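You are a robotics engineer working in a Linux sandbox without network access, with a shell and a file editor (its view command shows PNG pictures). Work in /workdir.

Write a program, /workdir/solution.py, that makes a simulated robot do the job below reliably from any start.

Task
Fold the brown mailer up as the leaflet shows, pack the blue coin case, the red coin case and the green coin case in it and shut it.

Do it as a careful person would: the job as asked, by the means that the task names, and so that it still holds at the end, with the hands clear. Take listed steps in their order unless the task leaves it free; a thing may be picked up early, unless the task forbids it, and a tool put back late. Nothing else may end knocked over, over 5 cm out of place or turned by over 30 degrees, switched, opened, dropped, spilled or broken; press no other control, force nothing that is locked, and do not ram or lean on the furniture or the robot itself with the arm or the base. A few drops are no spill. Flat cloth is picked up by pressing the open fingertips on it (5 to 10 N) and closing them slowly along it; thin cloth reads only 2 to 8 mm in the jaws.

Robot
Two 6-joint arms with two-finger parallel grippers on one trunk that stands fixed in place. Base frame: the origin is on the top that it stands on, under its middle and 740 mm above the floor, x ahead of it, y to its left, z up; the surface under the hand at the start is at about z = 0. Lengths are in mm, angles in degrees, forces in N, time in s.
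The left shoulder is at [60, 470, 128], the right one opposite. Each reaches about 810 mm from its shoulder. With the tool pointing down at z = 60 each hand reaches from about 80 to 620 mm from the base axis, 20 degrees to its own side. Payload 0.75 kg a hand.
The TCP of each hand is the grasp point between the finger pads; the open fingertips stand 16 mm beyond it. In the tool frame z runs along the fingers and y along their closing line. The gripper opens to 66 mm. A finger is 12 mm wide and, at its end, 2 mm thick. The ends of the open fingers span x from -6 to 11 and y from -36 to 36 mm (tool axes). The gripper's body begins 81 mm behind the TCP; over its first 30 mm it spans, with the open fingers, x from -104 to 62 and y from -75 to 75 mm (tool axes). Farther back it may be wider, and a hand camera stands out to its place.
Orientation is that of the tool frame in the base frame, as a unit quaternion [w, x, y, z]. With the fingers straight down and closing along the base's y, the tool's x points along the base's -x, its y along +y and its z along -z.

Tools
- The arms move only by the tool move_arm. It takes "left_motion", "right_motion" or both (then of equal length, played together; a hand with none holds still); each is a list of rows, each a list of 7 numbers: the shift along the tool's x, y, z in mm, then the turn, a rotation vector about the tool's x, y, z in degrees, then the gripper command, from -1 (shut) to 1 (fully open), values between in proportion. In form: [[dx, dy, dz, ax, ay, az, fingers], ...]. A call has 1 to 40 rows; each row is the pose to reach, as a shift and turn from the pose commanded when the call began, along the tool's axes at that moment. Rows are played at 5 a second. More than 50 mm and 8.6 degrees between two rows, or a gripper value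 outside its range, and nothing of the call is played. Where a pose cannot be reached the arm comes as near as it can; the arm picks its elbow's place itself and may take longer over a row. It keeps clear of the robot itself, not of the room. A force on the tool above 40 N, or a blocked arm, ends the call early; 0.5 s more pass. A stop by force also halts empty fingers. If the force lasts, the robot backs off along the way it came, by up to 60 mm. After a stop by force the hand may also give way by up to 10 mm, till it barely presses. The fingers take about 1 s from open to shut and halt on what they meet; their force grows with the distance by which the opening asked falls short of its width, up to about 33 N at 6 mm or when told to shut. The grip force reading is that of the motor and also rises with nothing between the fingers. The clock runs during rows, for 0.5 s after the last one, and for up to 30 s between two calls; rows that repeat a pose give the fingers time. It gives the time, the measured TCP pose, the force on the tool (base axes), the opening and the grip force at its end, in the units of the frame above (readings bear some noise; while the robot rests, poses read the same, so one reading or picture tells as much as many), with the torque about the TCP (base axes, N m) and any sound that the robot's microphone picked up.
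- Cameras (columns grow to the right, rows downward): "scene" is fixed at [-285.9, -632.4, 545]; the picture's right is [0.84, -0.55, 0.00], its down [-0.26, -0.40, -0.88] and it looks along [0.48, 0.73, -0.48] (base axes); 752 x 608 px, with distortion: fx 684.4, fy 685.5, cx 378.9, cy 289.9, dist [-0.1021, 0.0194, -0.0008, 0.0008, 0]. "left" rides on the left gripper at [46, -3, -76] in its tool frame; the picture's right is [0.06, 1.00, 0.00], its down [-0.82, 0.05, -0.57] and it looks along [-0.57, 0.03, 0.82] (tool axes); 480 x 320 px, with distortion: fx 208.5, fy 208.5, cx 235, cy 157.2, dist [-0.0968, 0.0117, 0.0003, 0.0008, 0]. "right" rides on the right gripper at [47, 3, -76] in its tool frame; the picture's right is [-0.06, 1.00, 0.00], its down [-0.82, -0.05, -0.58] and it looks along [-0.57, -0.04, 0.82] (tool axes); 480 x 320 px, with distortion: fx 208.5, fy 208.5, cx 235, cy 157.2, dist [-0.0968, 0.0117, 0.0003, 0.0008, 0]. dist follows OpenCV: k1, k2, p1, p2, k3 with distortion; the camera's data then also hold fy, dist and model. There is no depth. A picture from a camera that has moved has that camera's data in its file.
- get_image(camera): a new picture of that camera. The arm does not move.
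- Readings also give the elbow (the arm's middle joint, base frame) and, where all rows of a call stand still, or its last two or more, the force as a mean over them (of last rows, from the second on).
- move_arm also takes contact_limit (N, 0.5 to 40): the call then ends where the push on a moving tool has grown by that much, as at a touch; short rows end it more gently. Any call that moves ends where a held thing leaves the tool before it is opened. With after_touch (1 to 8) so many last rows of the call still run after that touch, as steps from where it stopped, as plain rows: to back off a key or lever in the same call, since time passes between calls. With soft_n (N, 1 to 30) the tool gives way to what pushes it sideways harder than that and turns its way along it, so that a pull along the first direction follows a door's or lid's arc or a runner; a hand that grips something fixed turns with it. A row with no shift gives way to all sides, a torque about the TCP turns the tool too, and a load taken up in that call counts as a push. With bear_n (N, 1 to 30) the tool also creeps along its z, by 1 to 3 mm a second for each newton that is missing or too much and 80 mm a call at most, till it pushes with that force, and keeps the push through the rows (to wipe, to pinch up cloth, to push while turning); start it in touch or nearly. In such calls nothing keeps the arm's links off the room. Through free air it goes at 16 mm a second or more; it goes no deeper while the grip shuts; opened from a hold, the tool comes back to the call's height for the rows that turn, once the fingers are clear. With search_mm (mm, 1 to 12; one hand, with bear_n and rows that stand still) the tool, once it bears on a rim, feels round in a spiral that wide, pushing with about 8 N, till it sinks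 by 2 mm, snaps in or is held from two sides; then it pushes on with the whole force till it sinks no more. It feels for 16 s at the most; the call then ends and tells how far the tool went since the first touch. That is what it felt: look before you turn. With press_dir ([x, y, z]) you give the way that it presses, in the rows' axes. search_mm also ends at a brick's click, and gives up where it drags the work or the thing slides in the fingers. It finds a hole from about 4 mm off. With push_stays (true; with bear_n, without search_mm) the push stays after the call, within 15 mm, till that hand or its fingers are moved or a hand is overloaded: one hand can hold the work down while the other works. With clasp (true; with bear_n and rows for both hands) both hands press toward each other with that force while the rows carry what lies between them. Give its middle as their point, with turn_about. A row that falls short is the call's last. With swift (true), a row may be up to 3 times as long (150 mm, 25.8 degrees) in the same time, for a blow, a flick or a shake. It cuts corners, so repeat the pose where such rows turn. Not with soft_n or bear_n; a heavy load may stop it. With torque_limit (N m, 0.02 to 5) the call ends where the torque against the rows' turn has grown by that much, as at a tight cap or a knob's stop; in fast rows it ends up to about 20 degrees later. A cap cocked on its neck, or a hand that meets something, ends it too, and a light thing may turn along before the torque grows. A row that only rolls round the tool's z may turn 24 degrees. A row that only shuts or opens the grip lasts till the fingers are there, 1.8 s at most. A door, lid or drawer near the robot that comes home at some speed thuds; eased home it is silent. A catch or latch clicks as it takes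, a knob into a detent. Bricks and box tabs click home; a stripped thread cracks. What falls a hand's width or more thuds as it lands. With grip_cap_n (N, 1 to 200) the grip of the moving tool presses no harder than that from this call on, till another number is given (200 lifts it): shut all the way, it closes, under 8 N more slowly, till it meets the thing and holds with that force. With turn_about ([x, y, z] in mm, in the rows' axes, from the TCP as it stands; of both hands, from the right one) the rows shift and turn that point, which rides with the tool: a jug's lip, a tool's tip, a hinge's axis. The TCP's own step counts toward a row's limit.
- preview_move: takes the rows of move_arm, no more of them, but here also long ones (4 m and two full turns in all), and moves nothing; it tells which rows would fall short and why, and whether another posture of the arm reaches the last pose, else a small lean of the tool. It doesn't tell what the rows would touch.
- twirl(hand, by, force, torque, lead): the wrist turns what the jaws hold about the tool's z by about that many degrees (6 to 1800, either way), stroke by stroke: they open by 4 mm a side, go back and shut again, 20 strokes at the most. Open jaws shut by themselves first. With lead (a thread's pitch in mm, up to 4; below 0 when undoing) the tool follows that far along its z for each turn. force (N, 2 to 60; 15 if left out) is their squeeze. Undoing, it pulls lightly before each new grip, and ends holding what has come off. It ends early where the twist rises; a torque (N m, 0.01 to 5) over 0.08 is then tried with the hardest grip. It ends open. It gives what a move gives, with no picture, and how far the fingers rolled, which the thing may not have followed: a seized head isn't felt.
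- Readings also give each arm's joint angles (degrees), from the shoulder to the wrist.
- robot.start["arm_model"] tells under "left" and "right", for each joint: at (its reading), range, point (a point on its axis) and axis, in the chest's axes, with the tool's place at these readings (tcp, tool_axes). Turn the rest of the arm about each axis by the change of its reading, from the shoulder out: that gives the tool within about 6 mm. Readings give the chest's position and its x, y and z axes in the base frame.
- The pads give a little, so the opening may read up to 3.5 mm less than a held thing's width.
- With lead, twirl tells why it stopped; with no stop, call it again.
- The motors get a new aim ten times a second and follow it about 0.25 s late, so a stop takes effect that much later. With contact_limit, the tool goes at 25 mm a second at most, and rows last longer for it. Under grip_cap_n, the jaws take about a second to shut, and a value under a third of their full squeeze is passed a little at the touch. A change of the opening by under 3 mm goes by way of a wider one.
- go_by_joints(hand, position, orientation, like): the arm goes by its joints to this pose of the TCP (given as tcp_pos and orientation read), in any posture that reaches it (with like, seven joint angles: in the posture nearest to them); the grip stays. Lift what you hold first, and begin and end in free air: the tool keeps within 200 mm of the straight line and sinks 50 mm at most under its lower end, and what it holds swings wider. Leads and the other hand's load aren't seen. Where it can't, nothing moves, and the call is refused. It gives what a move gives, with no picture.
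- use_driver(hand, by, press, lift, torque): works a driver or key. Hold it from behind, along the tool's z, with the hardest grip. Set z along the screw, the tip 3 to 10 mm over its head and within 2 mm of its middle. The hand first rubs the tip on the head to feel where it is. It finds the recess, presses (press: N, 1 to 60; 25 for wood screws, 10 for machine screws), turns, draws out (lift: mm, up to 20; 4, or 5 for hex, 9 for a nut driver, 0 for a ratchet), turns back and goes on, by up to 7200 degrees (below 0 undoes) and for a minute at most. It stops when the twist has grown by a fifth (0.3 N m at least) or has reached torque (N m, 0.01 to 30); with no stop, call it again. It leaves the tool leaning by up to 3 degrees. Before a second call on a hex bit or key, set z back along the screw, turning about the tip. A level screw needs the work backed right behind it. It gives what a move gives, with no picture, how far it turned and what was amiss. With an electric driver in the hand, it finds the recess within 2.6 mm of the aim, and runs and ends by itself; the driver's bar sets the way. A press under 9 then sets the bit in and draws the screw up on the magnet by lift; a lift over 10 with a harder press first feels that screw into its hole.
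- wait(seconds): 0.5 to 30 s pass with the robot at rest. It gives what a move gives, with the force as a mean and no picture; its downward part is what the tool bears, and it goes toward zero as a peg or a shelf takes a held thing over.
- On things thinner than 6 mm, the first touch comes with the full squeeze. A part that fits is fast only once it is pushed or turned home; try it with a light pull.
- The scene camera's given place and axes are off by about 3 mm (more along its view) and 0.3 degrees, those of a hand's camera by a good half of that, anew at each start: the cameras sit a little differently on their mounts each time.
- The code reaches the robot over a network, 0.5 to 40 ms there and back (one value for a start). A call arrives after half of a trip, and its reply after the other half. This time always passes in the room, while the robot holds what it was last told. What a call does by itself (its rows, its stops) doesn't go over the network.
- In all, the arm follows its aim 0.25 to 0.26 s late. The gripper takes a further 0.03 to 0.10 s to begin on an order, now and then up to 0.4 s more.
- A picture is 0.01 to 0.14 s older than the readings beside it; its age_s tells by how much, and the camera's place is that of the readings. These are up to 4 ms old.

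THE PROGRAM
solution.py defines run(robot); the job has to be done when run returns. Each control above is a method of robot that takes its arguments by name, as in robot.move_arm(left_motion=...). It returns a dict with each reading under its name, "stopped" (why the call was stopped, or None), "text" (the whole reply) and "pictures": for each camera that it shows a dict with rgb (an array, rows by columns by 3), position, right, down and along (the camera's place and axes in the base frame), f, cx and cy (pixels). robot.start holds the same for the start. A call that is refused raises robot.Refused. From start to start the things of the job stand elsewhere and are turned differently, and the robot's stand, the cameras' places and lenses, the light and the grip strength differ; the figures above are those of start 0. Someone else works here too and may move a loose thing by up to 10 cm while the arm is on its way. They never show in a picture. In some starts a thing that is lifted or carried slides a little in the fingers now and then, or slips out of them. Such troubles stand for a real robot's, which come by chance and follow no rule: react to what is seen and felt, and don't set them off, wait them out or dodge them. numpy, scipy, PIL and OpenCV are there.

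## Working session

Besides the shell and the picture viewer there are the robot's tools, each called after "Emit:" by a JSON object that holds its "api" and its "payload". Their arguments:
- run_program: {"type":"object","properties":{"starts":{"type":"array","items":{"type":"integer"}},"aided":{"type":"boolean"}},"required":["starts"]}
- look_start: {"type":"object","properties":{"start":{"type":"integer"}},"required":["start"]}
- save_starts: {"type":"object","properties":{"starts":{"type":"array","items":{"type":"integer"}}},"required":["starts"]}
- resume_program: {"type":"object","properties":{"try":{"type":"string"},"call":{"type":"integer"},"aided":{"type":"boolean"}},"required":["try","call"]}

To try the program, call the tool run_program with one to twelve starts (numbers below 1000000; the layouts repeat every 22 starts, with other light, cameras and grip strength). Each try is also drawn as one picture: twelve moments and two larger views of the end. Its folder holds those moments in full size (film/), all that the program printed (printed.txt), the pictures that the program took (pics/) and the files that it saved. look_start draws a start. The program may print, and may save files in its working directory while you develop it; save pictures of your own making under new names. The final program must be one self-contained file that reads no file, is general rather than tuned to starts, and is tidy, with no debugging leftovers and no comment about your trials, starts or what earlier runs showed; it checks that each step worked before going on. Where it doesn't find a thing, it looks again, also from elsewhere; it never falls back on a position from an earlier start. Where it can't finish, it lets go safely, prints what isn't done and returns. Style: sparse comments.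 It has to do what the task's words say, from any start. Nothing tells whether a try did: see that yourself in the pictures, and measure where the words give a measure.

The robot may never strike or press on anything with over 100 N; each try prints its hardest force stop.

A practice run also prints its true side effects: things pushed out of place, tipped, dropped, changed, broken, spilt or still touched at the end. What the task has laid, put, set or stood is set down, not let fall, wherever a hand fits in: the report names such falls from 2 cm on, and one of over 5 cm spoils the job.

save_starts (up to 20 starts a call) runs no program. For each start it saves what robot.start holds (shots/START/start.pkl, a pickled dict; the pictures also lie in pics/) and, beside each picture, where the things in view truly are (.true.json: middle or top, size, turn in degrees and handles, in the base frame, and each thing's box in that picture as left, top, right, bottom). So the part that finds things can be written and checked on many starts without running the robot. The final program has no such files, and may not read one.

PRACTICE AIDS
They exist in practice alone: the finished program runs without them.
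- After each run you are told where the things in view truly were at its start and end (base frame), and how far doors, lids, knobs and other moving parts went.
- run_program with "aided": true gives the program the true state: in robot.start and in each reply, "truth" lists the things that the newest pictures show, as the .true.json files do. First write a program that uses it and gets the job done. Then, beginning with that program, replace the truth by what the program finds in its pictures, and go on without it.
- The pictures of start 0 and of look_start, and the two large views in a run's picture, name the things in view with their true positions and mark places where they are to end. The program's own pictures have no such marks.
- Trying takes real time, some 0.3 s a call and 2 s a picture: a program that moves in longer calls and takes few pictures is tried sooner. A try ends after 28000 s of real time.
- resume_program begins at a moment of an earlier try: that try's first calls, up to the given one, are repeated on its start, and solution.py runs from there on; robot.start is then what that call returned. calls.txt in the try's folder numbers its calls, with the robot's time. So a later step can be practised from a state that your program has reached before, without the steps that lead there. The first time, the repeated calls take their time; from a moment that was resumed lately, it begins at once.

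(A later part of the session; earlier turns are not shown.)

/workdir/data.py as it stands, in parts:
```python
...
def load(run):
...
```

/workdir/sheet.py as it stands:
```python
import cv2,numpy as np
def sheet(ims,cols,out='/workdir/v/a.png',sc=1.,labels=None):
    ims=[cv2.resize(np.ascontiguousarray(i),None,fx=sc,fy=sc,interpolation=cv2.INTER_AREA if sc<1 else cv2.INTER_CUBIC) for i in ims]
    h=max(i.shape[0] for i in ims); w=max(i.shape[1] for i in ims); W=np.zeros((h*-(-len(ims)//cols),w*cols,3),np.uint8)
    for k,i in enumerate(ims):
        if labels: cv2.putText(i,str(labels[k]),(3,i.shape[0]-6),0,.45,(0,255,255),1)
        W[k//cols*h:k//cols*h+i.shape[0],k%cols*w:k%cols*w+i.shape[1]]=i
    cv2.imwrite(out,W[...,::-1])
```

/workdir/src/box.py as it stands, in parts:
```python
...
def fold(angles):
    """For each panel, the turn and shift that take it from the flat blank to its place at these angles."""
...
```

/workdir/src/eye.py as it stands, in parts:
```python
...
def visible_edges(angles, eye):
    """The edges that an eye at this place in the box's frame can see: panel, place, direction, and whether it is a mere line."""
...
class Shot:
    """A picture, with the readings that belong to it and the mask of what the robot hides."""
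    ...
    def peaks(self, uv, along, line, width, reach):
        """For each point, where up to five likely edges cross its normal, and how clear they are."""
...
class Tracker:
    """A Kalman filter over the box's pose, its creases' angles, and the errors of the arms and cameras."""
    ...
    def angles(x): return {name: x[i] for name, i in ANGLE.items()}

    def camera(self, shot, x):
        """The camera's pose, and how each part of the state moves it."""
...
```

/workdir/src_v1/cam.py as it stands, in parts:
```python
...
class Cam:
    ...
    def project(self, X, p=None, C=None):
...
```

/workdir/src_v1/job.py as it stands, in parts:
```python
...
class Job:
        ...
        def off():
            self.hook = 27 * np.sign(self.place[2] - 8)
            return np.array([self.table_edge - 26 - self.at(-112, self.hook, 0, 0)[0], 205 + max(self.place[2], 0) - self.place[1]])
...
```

View /workdir/v/a.png

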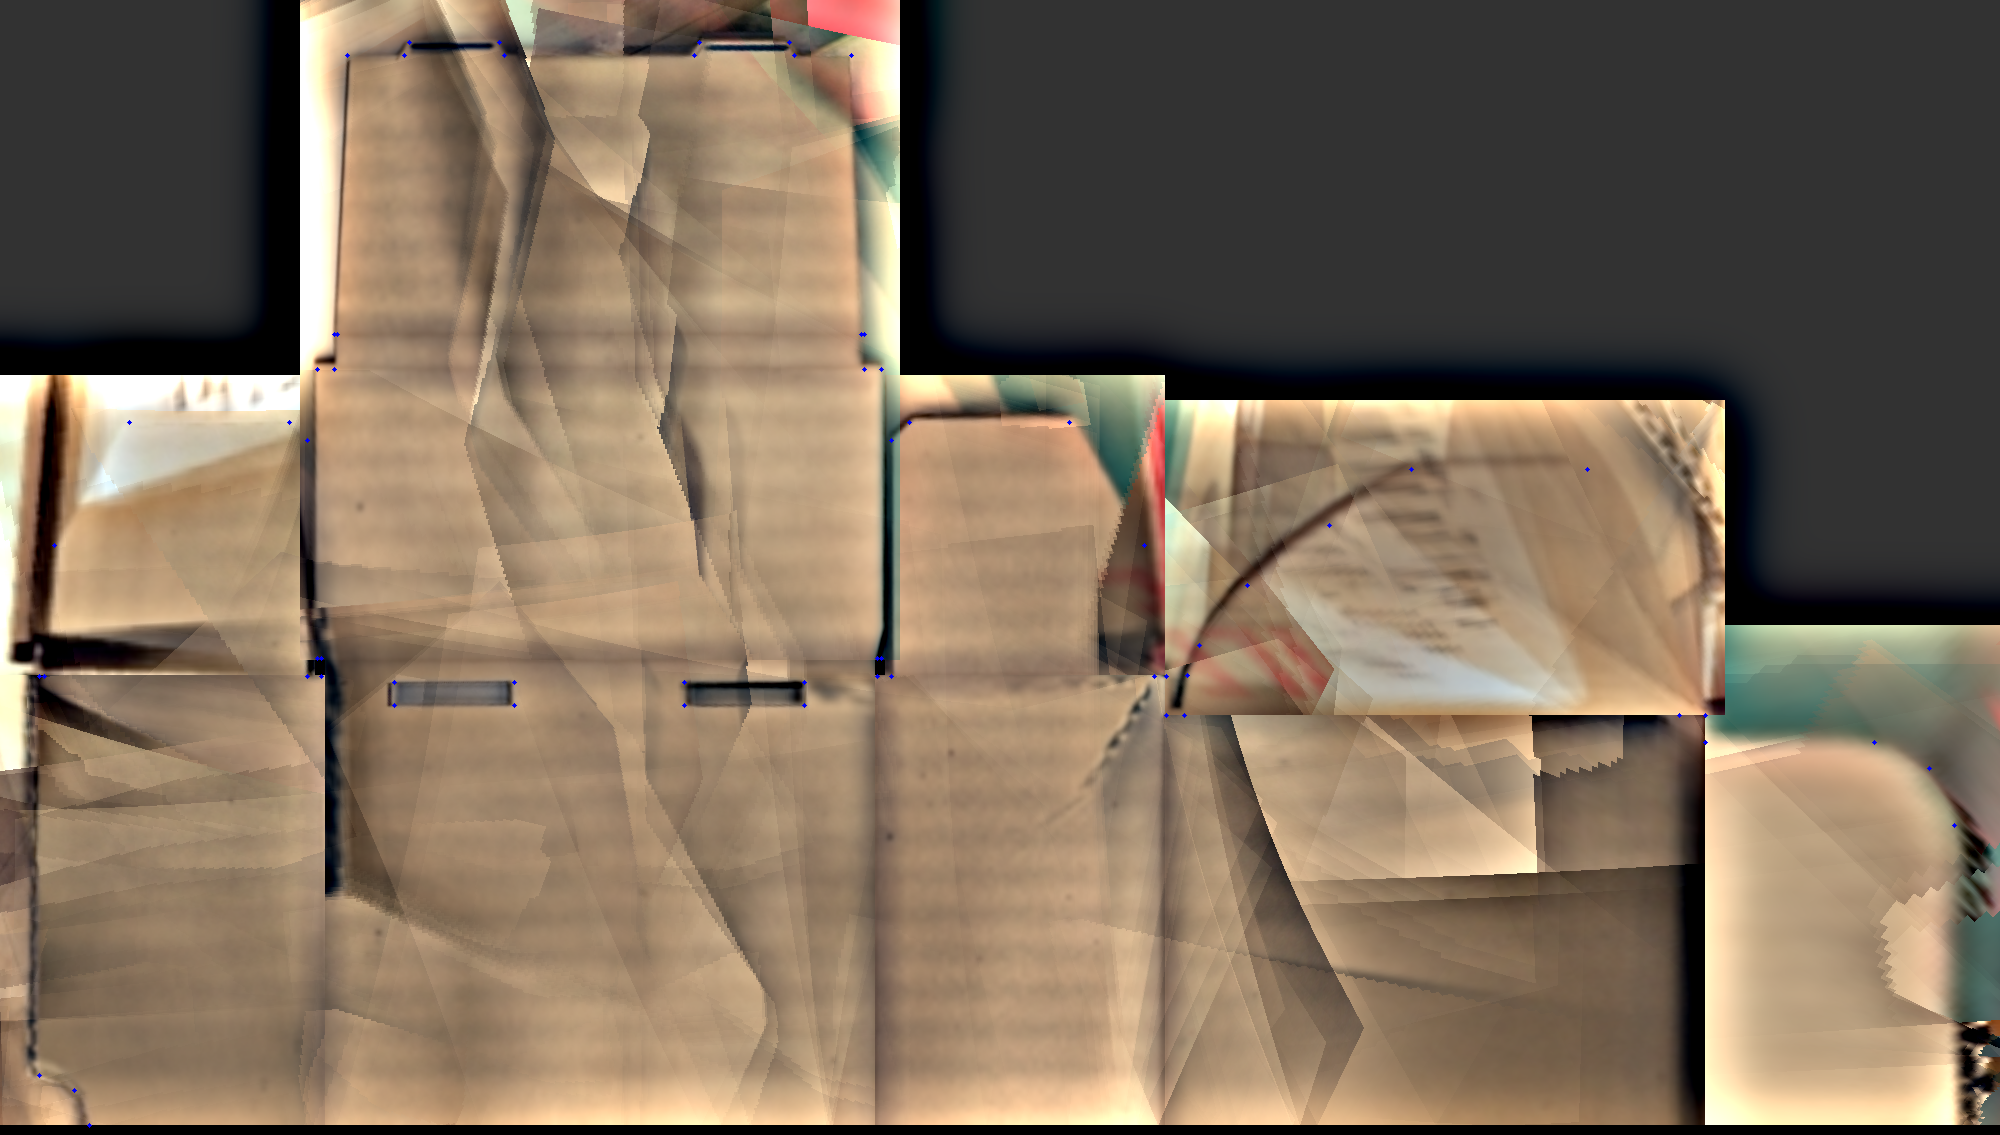

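```bash
cd /workdir && cat > t5.py <<'E'
from tv import *
from scipy.spatial import cKDTree
out=pickle.load(open('/tmp/fits.pkl','rb')); T=Tracker(); acc={}
for d in out:
    if d['share']<.55 or d['n_pts']<70: continue
    s=Shot(d['cam'],d['pic'],d['read']); x=d['x']; p,C,_=T.camera(s,x); o,B=T.box(x); A=T.angles(x); F=fold(A); eye=(p-o)@B
    panel,pt,al,line=visible_edges(A,eye)
    for i,n in enumerate(NAMES):
        m=panel==i
        if not m.any(): continue
        M,t=F[n]; loc=(pt[m]-t)@M; mine=np.flatnonzero(EDGES[0]==i); j=mine[cKDTree(EDGES[1][mine][:,:2]).query(loc[:,:2])[1]]
        e=(eye-t)@M; X=pt[m]@B.T+o; uv=s.cam.project(X,p,C); a=s.cam.project(X+al[m]@B.T,p,C)-uv; sz=np.linalg.norm(a,axis=1); a/=sz[:,None]+1e-9
        g=((s.cam.project(X+EDGES[3][j]@M.T@B.T*.1,p,C)-uv)*a[:,::-1]*[1,-1]).sum(1)*10
        view=(e-loc)/np.linalg.norm(e-loc,axis=1,keepdims=True); side=(view*EDGES[3][j]).sum(1)
        ok=(uv>4).all(1)&(uv<[475,315]).all(1)&(np.abs(g)>.9)&(np.abs(view[:,2])>.55)&((side<0)|EDGES[4][j])
        if ok.sum()<1: continue
        at,w=s.peaks(uv[ok],a[ok],line[m][ok],np.abs(g[ok]),8); off=at/g[ok][:,None]; w=w*np.exp(-.5*(off/2.5)**2); k=w.argmax(1); r=np.arange(len(k))
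        for jj,oo,ww,z in zip(j[ok],off[r,k],w[r,k],loc[ok][:,2]):
            if ww<.3: continue
            P,O=EDGES[1][jj],EDGES[3][jj]; sg=1 if P[1]>=0 else -1
            key=(n[0] if isinstance(n,tuple) else n,round(O[0],2),round(O[1]*sg,2)+0.,round(P[:2]@O[:2],1),'crease%d'%(line[m][ok][0])+('in' if z>1.5 else 'out') if EDGES[4][jj] else '')
            acc.setdefault(key,[]).append(oo)
for k,v in sorted(acc.items()):
    if len(v)>25: print(*k,len(v),np.percentile(v,[25,50,75]))
E
python3 t5.py
```

```text
back -1.0 0.0 -55.5 crease0in 1582 [-0.1  0.1  0.3]
back -1.0 0.0 -55.5 crease1in 435 [0.  0.2 0.4]
back -0.0 1.0 89.8  38 [-0.3  0.2  0.3]
back ear -1.0 0.0 -58.5  677 [-0.4 -0.1  0. ]
back ear 0.0 -1.0 -89.8 crease0in 637 [-0.1  0.1  0.3]
back ear 0.0 -1.0 -89.8 crease0out 396 [-0.9 -0.5 -0. ]
back ear -0.0 -1.0 -89.8 crease1in 133 [0.4 0.6 0.8]
back ear -0.0 1.0 140.5  103 [0.7 0.9 1.1]
base -0.0 -1.0 -88.5  499 [-0.4 -0.1  0.4]
base -0.0 1.0 84.0  423 [0.2 0.6 1. ]
front -1.0 0.0 112.0  298 [0.1 0.3 0.5]
front -0.92 -0.39 93.7  30 [-0.7 -0.6 -0.2]
front -0.39 -0.92 34.9  34 [-1.8 -0.9 -0.4]
front 1.0 0.0 -55.5 crease0in 1121 [0.2 0.4 0.6]
front 1.0 0.0 -55.5 crease0out 83 [0.1 0.2 0.3]
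front 1.0 0.0 -55.5 crease1in 67 [0.1 0.4 0.6]
front ear -1.0 0.08 117.5  37 [-0.9 -0.8 -0.5]
front ear -0.85 0.52 153.5  55 [-0.1  0.1  0.3]
front ear 0.0 -1.0 -89.8 crease0in 87 [-0.   0.2  0.6]
front ear -0.0 -1.0 -89.8 crease0out 103 [-0.8 -0.1  0.1]
front ear 0.0 1.0 140.5  43 [-0.3 -0.   0.2]
front ear 1.0 0.0 -58.5  120 [-0.5 -0.3  0.1]
inner -1.0 0.04 58.1  486 [-0.2 -0.   0.2]
inner 0.0 -1.0 -158.2 crease0in 870 [-0.4 -0.2  0.1]
inner 0.0 -1.0 -158.2 crease0out 1247 [-0.3  0.1  0.4]
inner -0.0 -1.0 -158.2 crease1in 85 [-0.7 -0.5  0.5]
inner 0.0 1.0 214.0  402 [-0.2  0.1  0.4]
inner 0.0 1.0 216.6  197 [-0.3 -0.2  0.4]
inner 1.0 0.04 58.1  513 [-0.5 -0.2  0. ]
lid -1.0 0.0 -113.4 crease0in 55 [-0.2 -0.2 -0.1]
lid -1.0 0.0 -113.4 crease0out 116 [-0.   0.1  0.3]
lid -1.0 0.0 -113.4 crease1in 445 [-0.3 -0.   0.2]
outer -1.0 0.0 56.5  363 [-0.1  0.4  0.6]
outer -0.0 -1.0 -93.4 crease0in 1729 [-0.7 -0.1  0.3]
outer 0.0 -1.0 -93.4 crease1in 346 [-1.2 -0.8 -0.6]
outer 1.0 0.0 56.5  712 [0.  0.3 0.5]
top -1.0 0.0 53.0  31 [-0.7 -0.5 -0.3]
top 0.0 -1.0 -151.2 crease0in 688 [0.1 0.5 0.7]
top 0.0 -1.0 -151.2 crease0out 837 [-0.2 -0.   0.2]
top 0.0 -1.0 -151.2 crease1in 214 [0.1 0.4 0.7]
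top 1.0 0.0 53.0  27 [-0.7 -0.5 -0.3]
tuck -1.0 0.0 -221.1 crease0out 86 [-0.2 -0.1  0.1]
wing -0.78 0.62 -34.5  30 [-0.7 -0.5 -0.2]
wing -0.59 0.81 11.2  55 [0.  0.5 0.9]
wing -0.56 0.83 17.3  28 [-0.6 -0.2  0.8]
wing 0.0 -1.0 -82.0 crease0in 34 [0.  0.2 0.3]
wing -0.0 -1.0 -82.0 crease0out 536 [-0.1  0.   0.2]
wing -0.0 -1.0 -82.0 crease1in 36 [-0.2 -0.1  0.1]
wing 0.94 0.35 231.0  126 [-0.2 -0.   0.1]
```

```bash
cd /workdir && ls && wc -l src/*.py && cat src/kin.py src/cam.py src/box.py src/par.py
```

```text
__pycache__
all.sh
an1.py
an10.py
an2.py
an3.py
an4.py
an5.py
an6.py
an7.py
an8.py
an9.py
d1.py
d10.py
d11.py
d12.py
d13.py
d14.py
d15.py
d2.py
d3.py
d4.py
d5.py
d6.py
d7.py
d8.py
d9.py
data.py
des1.py
des2.py
des3.py
dump.py
fake.py
fitsag.py
fitsag2.py
fitsag3.py
fitsag4.py
geo.py
geo1.py
last
last.sh
mk.py
mk.sh
mont.py
opt.py
pics
runs
sheet.py
shots
solution.py
src
src_v1
start0
t1.py
t2.py
t3.py
t4.py
t5.py
te.py
tv.py
v
zoom.py
  198 src/arm.py
  167 src/arm_old.py
   46 src/box.py
   33 src/cam.py
   86 src/dev.py
   42 src/e1.py
   32 src/e2.py
   19 src/e3.py
   29 src/e4.py
   36 src/e5.py
   15 src/e6.py
   33 src/e7.py
  218 src/eye.py
  568 src/job.py
  195 src/job_pry.py
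   76 src/kin.py
    7 src/par.py
   13 src/paths.py
 1813 total
import numpy as np
from scipy.spatial.transform import Rotation as Rot
from scipy.ndimage import gaussian_filter1d

def rot(axis, deg):
    axis = np.asarray(axis, float)
    return Rot.from_rotvec(axis / np.linalg.norm(axis) * np.radians(deg)).as_matrix()
def rx(d):
    c, s = np.cos(np.radians(d)), np.sin(np.radians(d))
    return np.array([[1, 0, 0], [0, c, -s], [0, s, c]])
def ry(d):
    c, s = np.cos(np.radians(d)), np.sin(np.radians(d))
    return np.array([[c, 0, s], [0, 1, 0], [-s, 0, c]])
def rz(d):
    c, s = np.cos(np.radians(d)), np.sin(np.radians(d))
    return np.array([[c, -s, 0], [s, c, 0], [0, 0, 1]])
def q2R(q): return Rot.from_quat([q[1], q[2], q[3], q[0]]).as_matrix()
def R2q(R):
    q = Rot.from_matrix(R).as_quat()
    return [float(q[3]), float(q[0]), float(q[1]), float(q[2])]
def rvec(R): return Rot.from_matrix(R).as_rotvec(degrees=True)
def vec2R(v): return Rot.from_rotvec(v, degrees=True).as_matrix()
DOWN = np.diag([-1., 1, -1])

SHOULDER = {'left': np.array([60., 470., 128.]), 'right': np.array([60., -470., 128.])}
SIDE = {'left': 1, 'right': -1}
UPPER, FORE, HAND, CRANK = 305.94, 300.0, 199.7, 11.31
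LIMITS = np.array([[-175, 175], [-104, 70], [2, 178], [-175, 175], [-105, 126], [-175, 175]], float)

def chain(hand, q):
    """Points on the six joint axes, the axes, and the tool's pose."""
    s = SIDE[hand]
    A = rz(-s * q[0])
    p0 = SHOULDER[hand]
    elbow = p0 + A @ ry(q[1] + CRANK)[:, 2] * UPPER
    B = A @ ry(q[1] + q[2])
    wrist = elbow + B[:, 2] * FORE
    C = B @ rz(-s * q[3])
    D = C @ ry(q[4])
    R = D @ rz(-s * q[5])
    p = wrist + D[:, 2] * HAND
    axes = np.array([[0, 0, -s], A[:, 1], A[:, 1], -s * B[:, 2], C[:, 1], -s * D[:, 2]])
    return np.array([p0, p0, elbow, wrist, wrist, wrist]), axes, p, R

def fk(hand, q): return chain(hand, q)[2:]

def jacobian(hand, q):
    pts, axes, p, _ = chain(hand, q)
    return np.vstack([np.cross(axes, p - pts).T, axes.T])

def ik(hand, p, R, like=None):
    s = SIDE[hand]
    w = np.asarray(p) - R[:, 2] * HAND - SHOULDER[hand]
    az = np.degrees(np.arctan2(w[1], w[0]))
    d = np.linalg.norm(w)
    if d > UPPER + FORE - 1: return None
    polar = np.degrees(np.arctan2(np.hypot(w[0], w[1]), w[2]))
    a = np.degrees(np.arccos(np.clip((UPPER ** 2 + d * d - FORE ** 2) / (2 * UPPER * d), -1, 1)))
    b = np.degrees(np.arccos(np.clip((FORE ** 2 + d * d - UPPER ** 2) / (2 * FORE * d), -1, 1)))
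    q1 = polar - a - CRANK
    q2 = polar + b - q1
    M = (rz(az) @ ry(q1 + q2)).T @ R
    pitch = np.degrees(np.arccos(np.clip(M[2, 2], -1, 1)))
    r1 = np.degrees(np.arctan2(M[1, 2], M[0, 2]))
    r2 = np.degrees(np.arctan2(M[2, 1], -M[2, 0]))
    wrap = lambda x: (x + 180) % 360 - 180
    qs = [np.array([-s * az, q1, q2, -s * r1, pitch, -s * r2]),
          np.array([-s * az, q1, q2, wrap(-s * r1 + 180), -pitch, wrap(-s * r2 + 180)])]
    return qs[0] if like is None else min(qs, key=lambda q: np.abs(q - like).sum())

def joints(reading, hand): return np.array(reading[hand + '_joint angles'])[[0, 1, 3, 4, 5, 6]]

def read_joints(reading, hand):
    q = joints(reading, hand)
    fine = ik(hand, np.array(reading[hand + '_tcp_pos']), q2R(reading[hand + '_orientation']), q)
    return q if fine is None or np.abs(fine - q).max() > 1.5 else fine
import cv2

class Cam:
    """A picture with its lens; C holds the camera's right, down and along as columns."""
    def __init__(self, pic):
        self.rgb = np.asarray(pic['rgb'])
        self.p = np.array(pic['position'], float)
        u, _, vt = np.linalg.svd(np.array([pic['right'], pic['down'], pic['along']], float).T)
        self.C = u @ vt
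        self.f = np.array([pic['f'], pic.get('fy', pic['f'])], float)
        self.c = np.array([pic['cx'], pic['cy']], float)
        self.dist = np.array(pic.get('dist', [0] * 5), float)
        self.h, self.w = self.rgb.shape[:2]

    def project(self, X, p=None, C=None):
        Y = (np.asarray(X, float) - (self.p if p is None else p)) @ (self.C if C is None else C)
        z = np.maximum(Y[..., 2], 1e-3)
        x, y = np.clip(Y[..., 0] / z, -2.2, 2.2), np.clip(Y[..., 1] / z, -2.2, 2.2)
        k1, k2, p1, p2, k3 = self.dist
        r = x * x + y * y
        g = 1 + r * (k1 + r * (k2 + r * k3))
        uv = np.stack([x * g + 2 * p1 * x * y + p2 * (r + 2 * x * x), y * g + p1 * (r + 2 * y * y) + 2 * p2 * x * y], -1)
        return np.where(((Y[..., 2] > 5) & (r < 4))[..., None], uv * self.f + self.c, -1e3)

    def rays(self, uv):
        K = np.array([[self.f[0], 0, self.c[0]], [0, self.f[1], self.c[1]], [0, 0, 1]])
        crit = (cv2.TERM_CRITERIA_COUNT, 20, 0)
        xy = cv2.undistortPointsIter(np.asarray(uv, float).reshape(-1, 1, 2), K, self.dist, None, None, crit)[:, 0]
        return np.c_[xy, np.ones(len(xy))] @ self.C.T

    def on_plane(self, uv, z):
        d = self.rays(uv)
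        return self.p + d * ((z - self.p[2]) / d[:, 2])[:, None]

def both(half): return half + [(u, -v) for u, v in half[::-1]]

def blank():
    """Each panel's parent, a point on its crease, the way out from it, and its outline, all on the flat blank.
    u runs toward the lid and v to the left of that."""
    notch = [(-112, 10), (-105, 7), (-102, 0.01)]
    panels = {
        'base': (None, None, None, both([(-55.5, 93.4), (55.5, 93.4)])),
        'front': ('base', (-55.5, 0), (-1, 0), both([(-55.5, 89.8), (-112, 89.8)] + notch)),
        'back': ('base', (55.5, 0), (1, 0), both([(55.5, 89.8), (113.4, 89.8)])),
        'lid': ('back', (113.4, 0), (1, 0), both([(113.4, 82), (221.1, 82)])),
        'tuck': ('lid', (221.1, 0), (1, 0), both([(221.1, 76.5), (255, 76.5), (266, 71.5), (271, 60)]))}
    for s in (1, -1):
        def add(name, parent, v, outline):
            panels[name, s] = (parent, (0, s * v), (0, s), [(a, s * b) for a, b in outline])
        ear = [(58.5, 89.8), (58.5, 137), (62, 140.5), (94, 140.5), (109, 116), (111, 89.8)]
        add('back ear', 'back', 89.8, ear)
        add('front ear', 'front', 89.8, [(-a, b) for a, b in ear])
        add('outer', 'base', 93.4, [(-56.5, 93.4), (-56.5, 151.2), (56.5, 151.2), (56.5, 93.4)])
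        add('top', ('outer', s), 151.2, [(-53, 151.2), (-53, 158.2), (53, 158.2), (53, 151.2)])
        add('inner', ('top', s), 158.2, [(-52.5, 158.2), (-50.5, 214), (-39, 214), (-38, 216.6), (-20, 216.6), (-19, 214),
                                         (19, 214), (20, 216.6), (38, 216.6), (39, 214), (50.5, 214), (52.5, 158.2)])
        add('wing', 'lid', 82, [(117, 82), (117.5, 90), (120, 96), (129.5, 108), (146, 120), (162.5, 131.2), (197.6, 131.2), (216, 82)])
    return panels

PANELS = blank()
CARD = 3.
SLOTS = [[(a * u, b * v) for u, v in ((17, 84), (41, 84), (41, 88.5), (17, 88.5))] for a in (1, -1) for b in (1, -1)]

def fold(angles):
    """For each panel, the turn and shift that take it from the flat blank to its place at these angles."""
    out = {}
    for name, (parent, at, way, _) in PANELS.items():
        if parent is None:
            out[name] = np.eye(3), np.zeros(3)
            continue
        A, t = out[parent]
        h = np.array([*at, CARD / 2])
        R = rot([way[1], -way[0], 0], angles.get(name, 0))
        out[name] = A @ R, t + A @ (h - R @ h)
    return out

def held(cam, lu=0, lv=0):
    """A hand that points down with its camera toward this bearing, then leans its wrist toward +u and +v."""
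    return vec2R([-lv, lu, 0]) @ rz(cam) @ np.diag([1., -1, -1])

HANDS = ('left', 'right')
ZERO_SPREAD = np.array([.6, .6, .8, 1.5, 1.5, 1.5])
PLAY_SPREAD = np.array([.15, .15, .2, .4, .5, .5])
TRUST, CLUTTER = .3, .25
FINGER = np.array([[-18, -1, -38], [-5, -1, 16], [10, -1, 16], [10, 2, 16], [18, 24, -36]])
def flex(hand, q): return np.zeros(6)
```

```bash
cd /workdir && cat src/arm.py src/eye.py
```

```text
HANDS = ('left', 'right')
FRICTION = np.array([.18, .45, .52, .16, .19, .2])
COMPLY = np.array([.25, .14, .16, .23, .23, .5])
SAG = np.array([[0, 0, 0, 0], [-.98, -.87, -.15, -.26], [0, -.3, -.14, .4], [0, 0, -.92, -.16], [0, 0, -.39, -.19], [0, 0, 0, .85]])
TIP = np.array([2.5, 0, 16])

class Stuck(Exception):
    pass

def levers(hand, q):
    pts, axes, p, R = chain(hand, q)
    links = np.array([pts[2] - pts[1], pts[3] - pts[2], p - pts[3], R[:, 0] * 100])
    return axes @ np.cross(links, [0, 0, -1]).T / 300

def jaw(gap): return float(np.clip(gap / 33 - 1, -1, 1))

class Arm:
    """A pose is x, y, z of the point between the fingertips, the three angles of held(), the opening and the force
    that the tips are to exert. The soft joints are led ahead of their aim by their sag, their friction and that force."""

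    def __init__(self, rig, hand):
        self.rig, self.hand = rig, hand
        self.shift, self.offset = np.zeros(3), np.zeros(6)
        self.lean, self.bias = np.zeros(6), np.zeros(6)
        self.aim = np.r_[np.zeros(6), 66., 0, 0, 0]
        self.resync()

    def resync(self):
        self.cmd, self.q_aim = self.tcp, self.q
        self.aim = np.r_[self.pose, self.aim[6], 0, 0, 0]

    @property
    def tcp(self):
        r = self.rig.last
        return np.array(r[self.hand + '_tcp_pos']), q2R(r[self.hand + '_orientation'])

    @property
    def q(self):
        q = joints(self.rig.last, self.hand)
        fine = ik(self.hand, *self.tcp, q)
        return q if fine is None or np.abs(fine - q).max() > 1.5 else fine

    @property
    def pose(self):
        p, R = fk(self.hand, self.q + self.offset)
        w = -R[:, 2]
        lean = w[:2] / max(np.hypot(*w[:2]), 1e-9) * np.degrees(np.arccos(np.clip(w[2], -1, 1)))
        x = vec2R([-lean[1], lean[0], 0]).T @ R[:, 0]
        mid = 100 * SIDE[self.hand]
        cam = (np.degrees(np.arctan2(x[1], x[0])) - mid + 180) % 360 - 180 + mid
        return np.r_[p + R @ TIP + self.shift, cam, lean]

    @property
    def gap(self): return self.rig.last[self.hand + '_finger_gap']

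    @property
    def force(self): return np.array(self.rig.last[self.hand + '_ft_force'])

    @property
    def miss(self): return self.pose[:3] - self.aim[:3]

    def solve(self, x, like):
        R = held(*x[3:6])
        q = ik(self.hand, x[:3] - R @ TIP - self.shift, R, like)
        if q is None or (q < LIMITS[:, 0] + 2).any() or (q > LIMITS[:, 1] - 2).any():
            raise Stuck(f'the {self.hand} arm cannot reach {np.round(x[:6])}')
        return q - self.offset

    def led(self, q, load=(0, 0, 0)):
        push = COMPLY * (load @ jacobian(self.hand, q)[:3]) / 1000
        lever = levers(self.hand, q)
        friction = FRICTION + [0, .56 * abs(lever[1] @ [1, .7, .3, 0]), 0, 0, 0, 0]
        return fk(self.hand, q + (SAG * lever).sum(1) + friction * self.lean + self.bias + push)

    def swing(self, x):
        """Goes by the joints, which also ties later rows to a known commanded pose."""
        q = self.solve(x, self.q_aim)
        self.lean, self.bias = np.clip((q - self.q_aim) / .15, -1, 1), np.zeros(6)
        p, R = self.led(q)
        self.rig.last = self.rig.robot.go_by_joints(hand=self.hand, position=p.tolist(), orientation=R2q(R), like=np.insert(q, 2, 0).tolist())
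        self.cmd, self.q_aim, self.aim = (p, R), q, np.r_[x[:6], self.aim[6], 0, 0, 0]

    def route(self, poses, step=12., turn=6., ease=False):
        """Rows of even pace from the present aim through these poses."""
        way = np.array([self.aim, *poses], float)
        d = np.diff(way, axis=0)
        spin = [np.linalg.norm(rvec(held(*a[3:6]).T @ held(*(a[3:6] + e[3:6] / 8)))) * 8 for a, e in zip(way, d)]
        cost = np.max([np.linalg.norm(d[:, :3], axis=1) / step, np.array(spin) / turn, np.abs(d[:, 6]) / 16], 0)
        s = np.r_[0, np.cumsum(cost + 1e-6)]
        pace = np.ones(max(1, int(np.ceil(s[-1] - 1e-3))))
        if ease: pace = np.r_[.4, pace, .35]
        return list(np.array([np.interp(np.cumsum(pace) / pace.sum() * s[-1], s, c) for c in way.T]).T)

    def commands(self, rows, steady=False):
        qs = [self.q_aim]
        for x in rows:
            qs.append(self.solve(x, qs[-1]))
        out = []
        for q, x in zip(qs[1:], rows):
            if not steady: self.lean = np.clip(self.lean + (q - self.q_aim) / .15, -1, 1)
            self.bias = self.bias * np.exp(-np.abs(q - self.q_aim).max() / 25)
            self.q_aim, self.aim = q, np.array(x, float)
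            out.append((*self.led(q, x[7:]), jaw(x[6])))
        return out

    def follow(self, poses, step=12., turn=6., **kw):
        return self.rig.play({self: self.route(poses, step, turn)}, **kw)

    def travel(self, *poses): return self.rig.travel({self: poses})

    def moved(self, dx=0., dy=0., dz=0., gap=None):
        x = self.aim.copy()
        x[:3] += dx, dy, dz
        if gap is not None: x[6] = gap
        return x

    def settle(self, within=1., tries=3):
        for _ in range(tries):
            if np.linalg.norm(self.miss) < within: break
            err = self.q_aim - self.q
            for j in np.flatnonzero(np.abs(err) > .05):
                if np.sign(err[j]) * self.lean[j] > .6:
                    self.bias[j] += err[j] * .9
                else:
                    self.lean[j] = np.sign(err[j]) * .65
            self.rig.play({self: [self.aim]})

    def level(self, z):
        """The tips are known to be at this height now."""
        dz = z - self.pose[2]
        self.shift[2] += dz
        self.aim[2] += dz

    def touch(self, z, force=8., step=1.5):
        """Sinks until the tips bear on a surface that lies at this height."""
        while self.force[2] < force:
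            if self.aim[2] < z - 22: raise Stuck(f'the {self.hand} hand found nothing to touch')
            self.follow([self.moved(dz=-step)])
        self.level(z)

    def press(self, z, force):
        """Comes down on a surface at this height and goes on pressing on it."""
        self.touch(z, 7.)
        self.bear(z, force)

    def bear(self, z, force):
        x = np.r_[self.aim[:2], z, self.aim[3:9], -force]
        self.q_aim = self.solve(x, self.q_aim)
        self.follow([x])

    def give(self, way):
        """Millimetres that the tips yield to each newton along this way."""
        J = jacobian(self.hand, self.q_aim)
        lever = way @ (J[:3] + np.cross(J[3:].T, held(*self.aim[3:6]) @ TIP).T)
        return (COMPLY * lever ** 2).sum() * np.pi / 180e3

    def unload(self, dz=8.):
        x = self.moved()
        x[2], x[7:] = max(x[2], self.pose[2]) + dz, 0
        return x

class Rig:
    def __init__(self, robot):
        self.robot, self.last = robot, robot.start
        self.left, self.right = Arm(self, 'left'), Arm(self, 'right')

    def travel(self, ways):
        return self.play({arm: arm.route(poses, 42, 13, True) for arm, poses in ways.items()}, swift=True)

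    def play(self, rows, steady=False, **kw):
        longest = (140, 25) if kw.get('swift') else (48, 8.4)
        cmds = {arm: self.even(arm.cmd, arm.commands(r, steady), *longest) for arm, r in rows.items()}
        n = max(map(len, cmds.values()))
        heard = ''
        for i in range(0, n, 40):
            args = {}
            for arm, c in cmds.items():
                part = (c + [c[-1]] * (n - len(c)))[i:i + 40]
                p0, R0 = arm.cmd
                args[arm.hand + '_motion'] = [[*map(float, R0.T @ (p - p0)), *map(float, rvec(R0.T @ R)), g] for p, R, g in part]
                arm.cmd = part[-1][:2]
            self.last = self.robot.move_arm(**args, **kw)
            heard += self.last['text']
            if self.last['stopped'] or 'out of reach' in self.last['text']:
                for arm in cmds: arm.resync()
                raise Stuck(str(self.last['stopped'] or 'out of reach'))
        return heard

    @staticmethod
    def even(a, cmds, step, turn):
        out = []
        for b in cmds:
            d, w = b[0] - a[0], rvec(a[1].T @ b[1])
            n = max(1, int(np.ceil(max(np.linalg.norm(d) / step, np.linalg.norm(w) / turn))))
            out += [(a[0] + d * k / n, a[1] @ vec2R(w * k / n), b[2]) for k in range(1, n + 1)]
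            a = b
        return out

NAMES = list(PANELS)
BOX, SCENE = np.arange(6), np.arange(6, 12)
ZERO, PLAY, MOUNT = ({hand: np.arange(6) + 12 + 18 * i + 6 * k for i, hand in enumerate(HANDS)} for k in range(3))
ANGLE = {name: 48 + i for i, name in enumerate(NAMES[1:])}
SIZE = 48 + len(ANGLE)

def lineage(name): return [] if name == 'base' else [name] + lineage(PANELS[name][0])

def edge_points():
    """Points along the blank's cuts and creases: panel, place, direction, outward normal, and whether it is a crease."""
    creases = [(n, np.array(at), np.array(way)) for n, (_, at, way, _) in PANELS.items() if n != 'base']
    def inside(name, p): return cv2.pointPolygonTest(np.array(PANELS[name][3], np.float32), (float(p[0]), float(p[1])), False) > 0
    rows = []
    for i, (name, (parent, *_, outline)) in enumerate(PANELS.items()):
        for loop in [outline] + SLOTS * (name == 'base'):
            loop = np.array(loop, float)
            for a, b in zip(loop, np.roll(loop, -1, 0)):
                length = np.linalg.norm(b - a)
                if length < 7: continue
                t = (b - a) / length
                out = np.array([t[1], -t[0]])
                hole = len(loop) == 4 and np.ptp(loop[:, 1]) < 5
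                out = -out if (cv2.pointPolygonTest(np.float32(loop), tuple(map(float, (a + b) / 2 + out)), False) > 0) != hole else out
                for s in np.arange(2.5, length - 2, 2.5):
                    p = a + t * s
                    across = [n for n in NAMES if inside(n, p + .4 * out) and not hole]
                    if across in ([], [parent]): rows.append((i, *p, *t, *out, bool(across)))
    rows = np.array(rows, float)
    flat = lambda xy, z=0.: np.c_[xy, np.full(len(xy), z)]
    return rows[:, 0].astype(int), flat(rows[:, 1:3], CARD / 2), flat(rows[:, 3:5]), flat(rows[:, 5:7]), rows[:, 7] > 0

EDGES = edge_points()
MOVES = np.array([[n in lineage(name) for n in ANGLE] for name in NAMES])
SHEET = np.full((880, 880), -1, np.int16)
for i, name in enumerate(NAMES):
    cv2.fillPoly(SHEET, [np.int32(np.round((np.array(PANELS[name][3]) + [140, 220]) * 2))], i)

def visible_edges(angles, eye):
    """The edges that an eye at this place in the box's frame can see: panel, place, direction, and whether it is a mere line."""
    panel, point, along, out, crease = EDGES
    F = fold(angles)
    A, t = (np.array([F[n][k] for n in NAMES]) for k in (0, 1))
    turn = lambda v: np.einsum('nij,nj->ni', A[panel], v)
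    point, along, out, up = turn(point) + t[panel], turn(along), turn(out), A[panel][:, :, 2]
    parent = np.array([NAMES.index(PANELS[n][0] or n) for n in NAMES])[panel]
    up2 = np.where(crease[:, None], A[parent][:, :, 2], up)
    facing = lambda v: (v * (eye - point)).sum(1) / np.linalg.norm(eye - point, axis=1)
    middle = (up + up2) / np.linalg.norm(up + up2, axis=1, keepdims=True)
    half = (middle * up).sum(1)
    parts = []
    for s in (1, -1):
        a, b = facing(s * up) > 0, facing(np.where(crease[:, None], s * up2, out)) > 0
        show = np.where(crease & ((s > 0) | (half > .97)), a & b, a | b)
        spot = point + s * middle * CARD / 2 / (np.maximum(half, .5) if s > 0 else np.ones_like(half))[:, None]
        parts.append([v[show] for v in (panel, parent * crease + panel * ~crease, spot, along, crease & (half > .97))])
    panel, other, point, along, line = map(np.concatenate, zip(*parts))
    clear = point[:, 2] > -12
    for i in range(len(NAMES)):
        e, q = (eye - t[i]) @ A[i], (point - t[i]) @ A[i]
        for z in (.2, CARD - .2):
            with np.errstate(all='ignore'):
                k = (z - q[:, 2]) / (e[2] - q[:, 2])
            k = np.where((k > 0) & (k < 1), k, 0)
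            cell = np.clip(np.round((q[:, :2] + k[:, None] * (e - q)[:, :2] + [140, 220]) * 2), 0, 879).astype(int)
            clear &= ~((k > 0) & (SHEET[cell[:, 1], cell[:, 0]] == i) & (panel != i) & (other != i))
    return panel[clear], point[clear], along[clear], line[clear]

class Shot:
    """A picture, with the readings that belong to it and the mask of what the robot hides."""
    def __init__(self, name, picture, reading):
        self.name, self.cam = name, Cam(picture)
        rgb = cv2.GaussianBlur(self.cam.rgb.astype(np.float32), (0, 0), .8)
        r, g, b = np.moveaxis(np.log(rgb + 12), 2, 0)
        self.tone = np.dstack([(r + g + b) / 3, 1.6 * (r - b), 2.5 * (g - (r + b) / 2)])
        dark = (rgb.max(2) < 48) | ((r - b < .2) & (np.abs(r - g) < .12) & (rgb.max(2) < 130))
        hidden = cv2.morphologyEx(dark.astype(np.uint8), cv2.MORPH_OPEN, np.ones((7, 7) if name in HANDS else (5, 5)))
        if name in HANDS:
            p, R = np.array(reading[name + '_tcp_pos']), q2R(reading[name + '_orientation'])
            self.q = read_joints(reading, name)
            self.mount = R.T @ (self.cam.p - p), R.T @ self.cam.C
            for s in (1, -1):
                uv = self.cam.project((FINGER + [0, reading[name + '_finger_gap'] / 2, 0]) * [1, s, 1], *self.mount)
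                cv2.fillPoly(hidden, [np.int32(np.r_[uv, [[240 + 900 * s, uv[-1, 1] + 20], [240 + 900 * s, 900], [2 * uv[0, 0] - uv[1, 0], 900]]])], 1)
        self.free = cv2.erode(1 - hidden, np.ones((7, 7) if name in HANDS else (5, 5)), borderValue=0).astype(np.float32)

    def peaks(self, uv, along, line, width, reach):
        """For each point, where up to five likely edges cross its normal, and how clear they are."""
        normal = along[:, ::-1] * [1, -1]
        off = np.arange(-reach - 8, reach + 8.1, .5 if reach < 12 else 1)
        step = off[1] - off[0]
        grid = uv[:, None, None] + normal[:, None, None] * off[:, None, None] + along[:, None, None] * np.arange(-6, 7, 2)[:, None]
        gx, gy = np.moveaxis(grid.reshape(len(uv), -1, 2).astype(np.float32), 2, 0)
        strip = cv2.remap(self.tone, gx, gy, cv2.INTER_LINEAR, borderMode=cv2.BORDER_REPLICATE).reshape(*grid.shape[:3], 3).mean(2)
        free = cv2.remap(self.free, gx, gy, cv2.INTER_NEAREST).reshape(grid.shape[:3]).min(2)
        step_edge = np.linalg.norm(gaussian_filter1d(strip, .8 / step, 1, order=1), axis=2) / step
        valley = [gaussian_filter1d(strip[..., 0], s / step, 1, order=2) * (s / step) ** 2 for s in (1.6, 3.2)]
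        strength = np.where(line[:, None], np.where((width > 1.5)[:, None], valley[1], valley[0]) / .007, step_edge / .016)
        a, b, c = strength[:, :-2], strength[:, 1:-1], strength[:, 2:]
        worth = np.where((b > a) & (b >= c) & (b > 0) & (np.abs(off[1:-1]) <= reach), b * b / (b * b + 1) + .15 * np.tanh(b / 6), 0) * free[:, 1:-1]
        top = np.argsort(-worth, 1)[:, :5]
        pick = lambda v: np.take_along_axis(v, top, 1)
        return off[1:-1][top] + step * pick((a - c) / np.minimum(2 * (a - 2 * b + c), -1e-6)), pick(worth)

def twists(axes, points):
    return np.c_[np.cross(points, axes), axes] * np.pi / 180

def free_twists(axes, point):
    return np.r_[np.c_[axes, np.zeros((3, 3))], twists(axes, point)]

class Tracker:
    """A Kalman filter over the box's pose, its creases' angles, and the errors of the arms and cameras."""
    def __init__(self):
        self.x, self.P = np.zeros(SIZE), np.zeros((SIZE, SIZE))
        self.rng = np.random.default_rng(0)
        self.doubt(SCENE, [3, 3, 4, .3, .3, .3])
        for hand in HANDS:
            self.doubt(ZERO[hand], ZERO_SPREAD)
            self.doubt(PLAY[hand], PLAY_SPREAD)
            self.doubt(MOUNT[hand], [1.2, 1.2, 1.8, .2, .2, .2])

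    def doubt(self, index, spread): self.P[index, index] += np.square(spread)

    def expect(self, index, value, spread):
        self.x[index], self.P[index], self.P[:, index] = value, 0, 0
        self.doubt(index, spread)

    def spread(self, index): return np.sqrt(self.P[index, index])

    @staticmethod
    def box(x): return x[:3], vec2R([x[3], x[4], 0]) @ rz(x[5])

    @staticmethod
    def angles(x): return {name: x[i] for name, i in ANGLE.items()}

    def camera(self, shot, x):
        """The camera's pose, and how each part of the state moves it."""
        moves = np.zeros((SIZE, 6))
        if shot.name in HANDS:
            hand, index = shot.name, MOUNT[shot.name]
            points, axes, p, R = chain(hand, shot.q + flex(hand, shot.q) + x[ZERO[hand]] + x[PLAY[hand]])
            moves[ZERO[hand]] = moves[PLAY[hand]] = twists(axes, points)
            p, C = p + R @ shot.mount[0], R @ shot.mount[1]
        else:
            index, p, C = SCENE, shot.cam.p, shot.cam.C
        moves[index] = free_twists(C.T, p)
        return p + C @ x[index[:3]], C @ vec2R(x[index[3:]]), moves

    def edges(self, shot, x):
        """Evenly spread points of the box's outline in a picture, and how the state shifts them across it."""
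        p, C, moves = self.camera(shot, x)
        origin, B = self.box(x)
        panel, point, along, line = visible_edges(self.angles(x), (p - origin) @ B)
        point, along = point @ B.T + origin, along @ B.T
        uv = shot.cam.project(point, p, C)
        along = shot.cam.project(point + along, p, C) - uv
        size = np.linalg.norm(along, axis=1)
        cell = np.clip(uv, 0, [shot.cam.w - 1, shot.cam.h - 1]).astype(int)
        good = (shot.free[cell[:, 1], cell[:, 0]] > 0) & (size > .12) & (size < 9)
        good &= np.diff(np.floor(np.cumsum(2.5 * size * good) / 10), prepend=0) > 0
        panel, point, uv, line, along = panel[good], point[good], uv[good], line[good], (along / (size[:, None] + 1e-9))[good]
        normal = along[:, ::-1] * [1, -1]
        pull = np.stack([((shot.cam.project(point + e, p, C) - uv) * normal).sum(1) for e in np.eye(3) * .1], 1) * 10
        moves = -moves
        moves[BOX] = free_twists(np.eye(3), origin)
        F = fold(self.angles(x))
        for name, i in ANGLE.items():
            parent, at, way, _ = PANELS[name]
            A, t = F[parent]
            moves[i] = twists((B @ A @ [way[1], -way[0], 0])[None], B @ (A @ [*at, CARD / 2] + t) + origin)
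        J = np.c_[pull, np.cross(point, pull)] @ moves.T
        J[:, 48:] *= MOVES[panel]
        return panel, uv, along, line, np.linalg.norm(pull, axis=1), J

    def match(self, J, at, worth, noise, mean, root, tries):
        """The change of state that best lays the outline on the edges found, with each point's weight."""
        U, S, V = np.linalg.svd(J @ root, full_matrices=False)
        keep = max(3, (S > .7).sum())
        A, basis, base = U[:, :keep] * S[:keep], root @ V[:keep].T, J @ mean
        wide = np.linalg.norm(A, axis=1)
        def shares(z, sigma):
            return worth * np.exp(-.5 * ((at - (base + z @ A.T)[..., None]) / sigma[:, None]) ** 2) * (noise / sigma)[:, None] ** .5
        def score(z, sigma): return TRUST * np.log1p(shares(z, sigma).sum(2) / CLUTTER).sum(1) - .5 * (z * z).sum(1)
        if tries:
            z = self.rng.normal(size=(tries, keep)) * np.where(np.arange(keep) < 7, 1.15, .3) * self.rng.uniform(.3, 1, (tries, 1)) ** .5
            z = z[np.argsort(-score(z, np.hypot(noise, .22 * wide)))[:40]]
            ladder = np.hypot(noise, np.geomspace(.3, .02, 12)[:, None] * wide)
        else:
            z = (V[:keep] @ np.linalg.lstsq(root, -mean, rcond=1e-6)[0])[None]
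            ladder = noise * np.geomspace(1.8, 1, 6)[:, None]
        for sigma in ladder:
            share = shares(z, sigma)
            share /= share.sum(2, keepdims=True) + CLUTTER
            weight = TRUST * share.sum(2) / sigma ** 2
            H = np.swapaxes(weight[..., None] * A, 1, 2) @ A + np.eye(keep)
            z = np.linalg.solve(H, ((TRUST * (share * (at - base[:, None])).sum(2) / sigma ** 2) @ A)[..., None])[..., 0]
        scores = score(z, noise)
        best = np.argmax(scores)
        return mean + basis @ z[best], share[best].sum(1), scores[best]

    def fit(self, shots, start=None):
        """Fits the state to pictures. Gives the state, its covariance, and for each outline point its panel and how well it matched."""
        x = self.x.copy() if start is None else start.copy()
        w, V = np.linalg.eigh(self.P)
        root = V[:, w > 1e-7] * np.sqrt(w[w > 1e-7])
        for tries in (1200, 500, 0, 0):
            parts = []
            for shot in shots:
                panel, uv, along, line, width, J = self.edges(shot, x)
                if len(uv) < 3: continue
                reach = np.clip(np.percentile(2.6 * np.linalg.norm(J @ root, axis=1) + np.abs(J @ (self.x - x)), 85), 6, 40) if tries else 6
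                parts.append((panel, J, *shot.peaks(uv, along, line, width, int(reach)), np.hypot(.75, .45 * width)))
            if not parts: return self.x, self.P, np.zeros(0, int), np.zeros(0)
            panel, J, at, worth, noise = map(np.concatenate, zip(*parts))
            change, share, self.score = self.match(J, at, worth, noise, self.x - x, root, tries)
            x += change
        A = J @ root * np.sqrt(TRUST * share)[:, None] / noise[:, None]
        return x, root @ np.linalg.solve(A.T @ A + np.eye(A.shape[1]), root.T), panel, share
```

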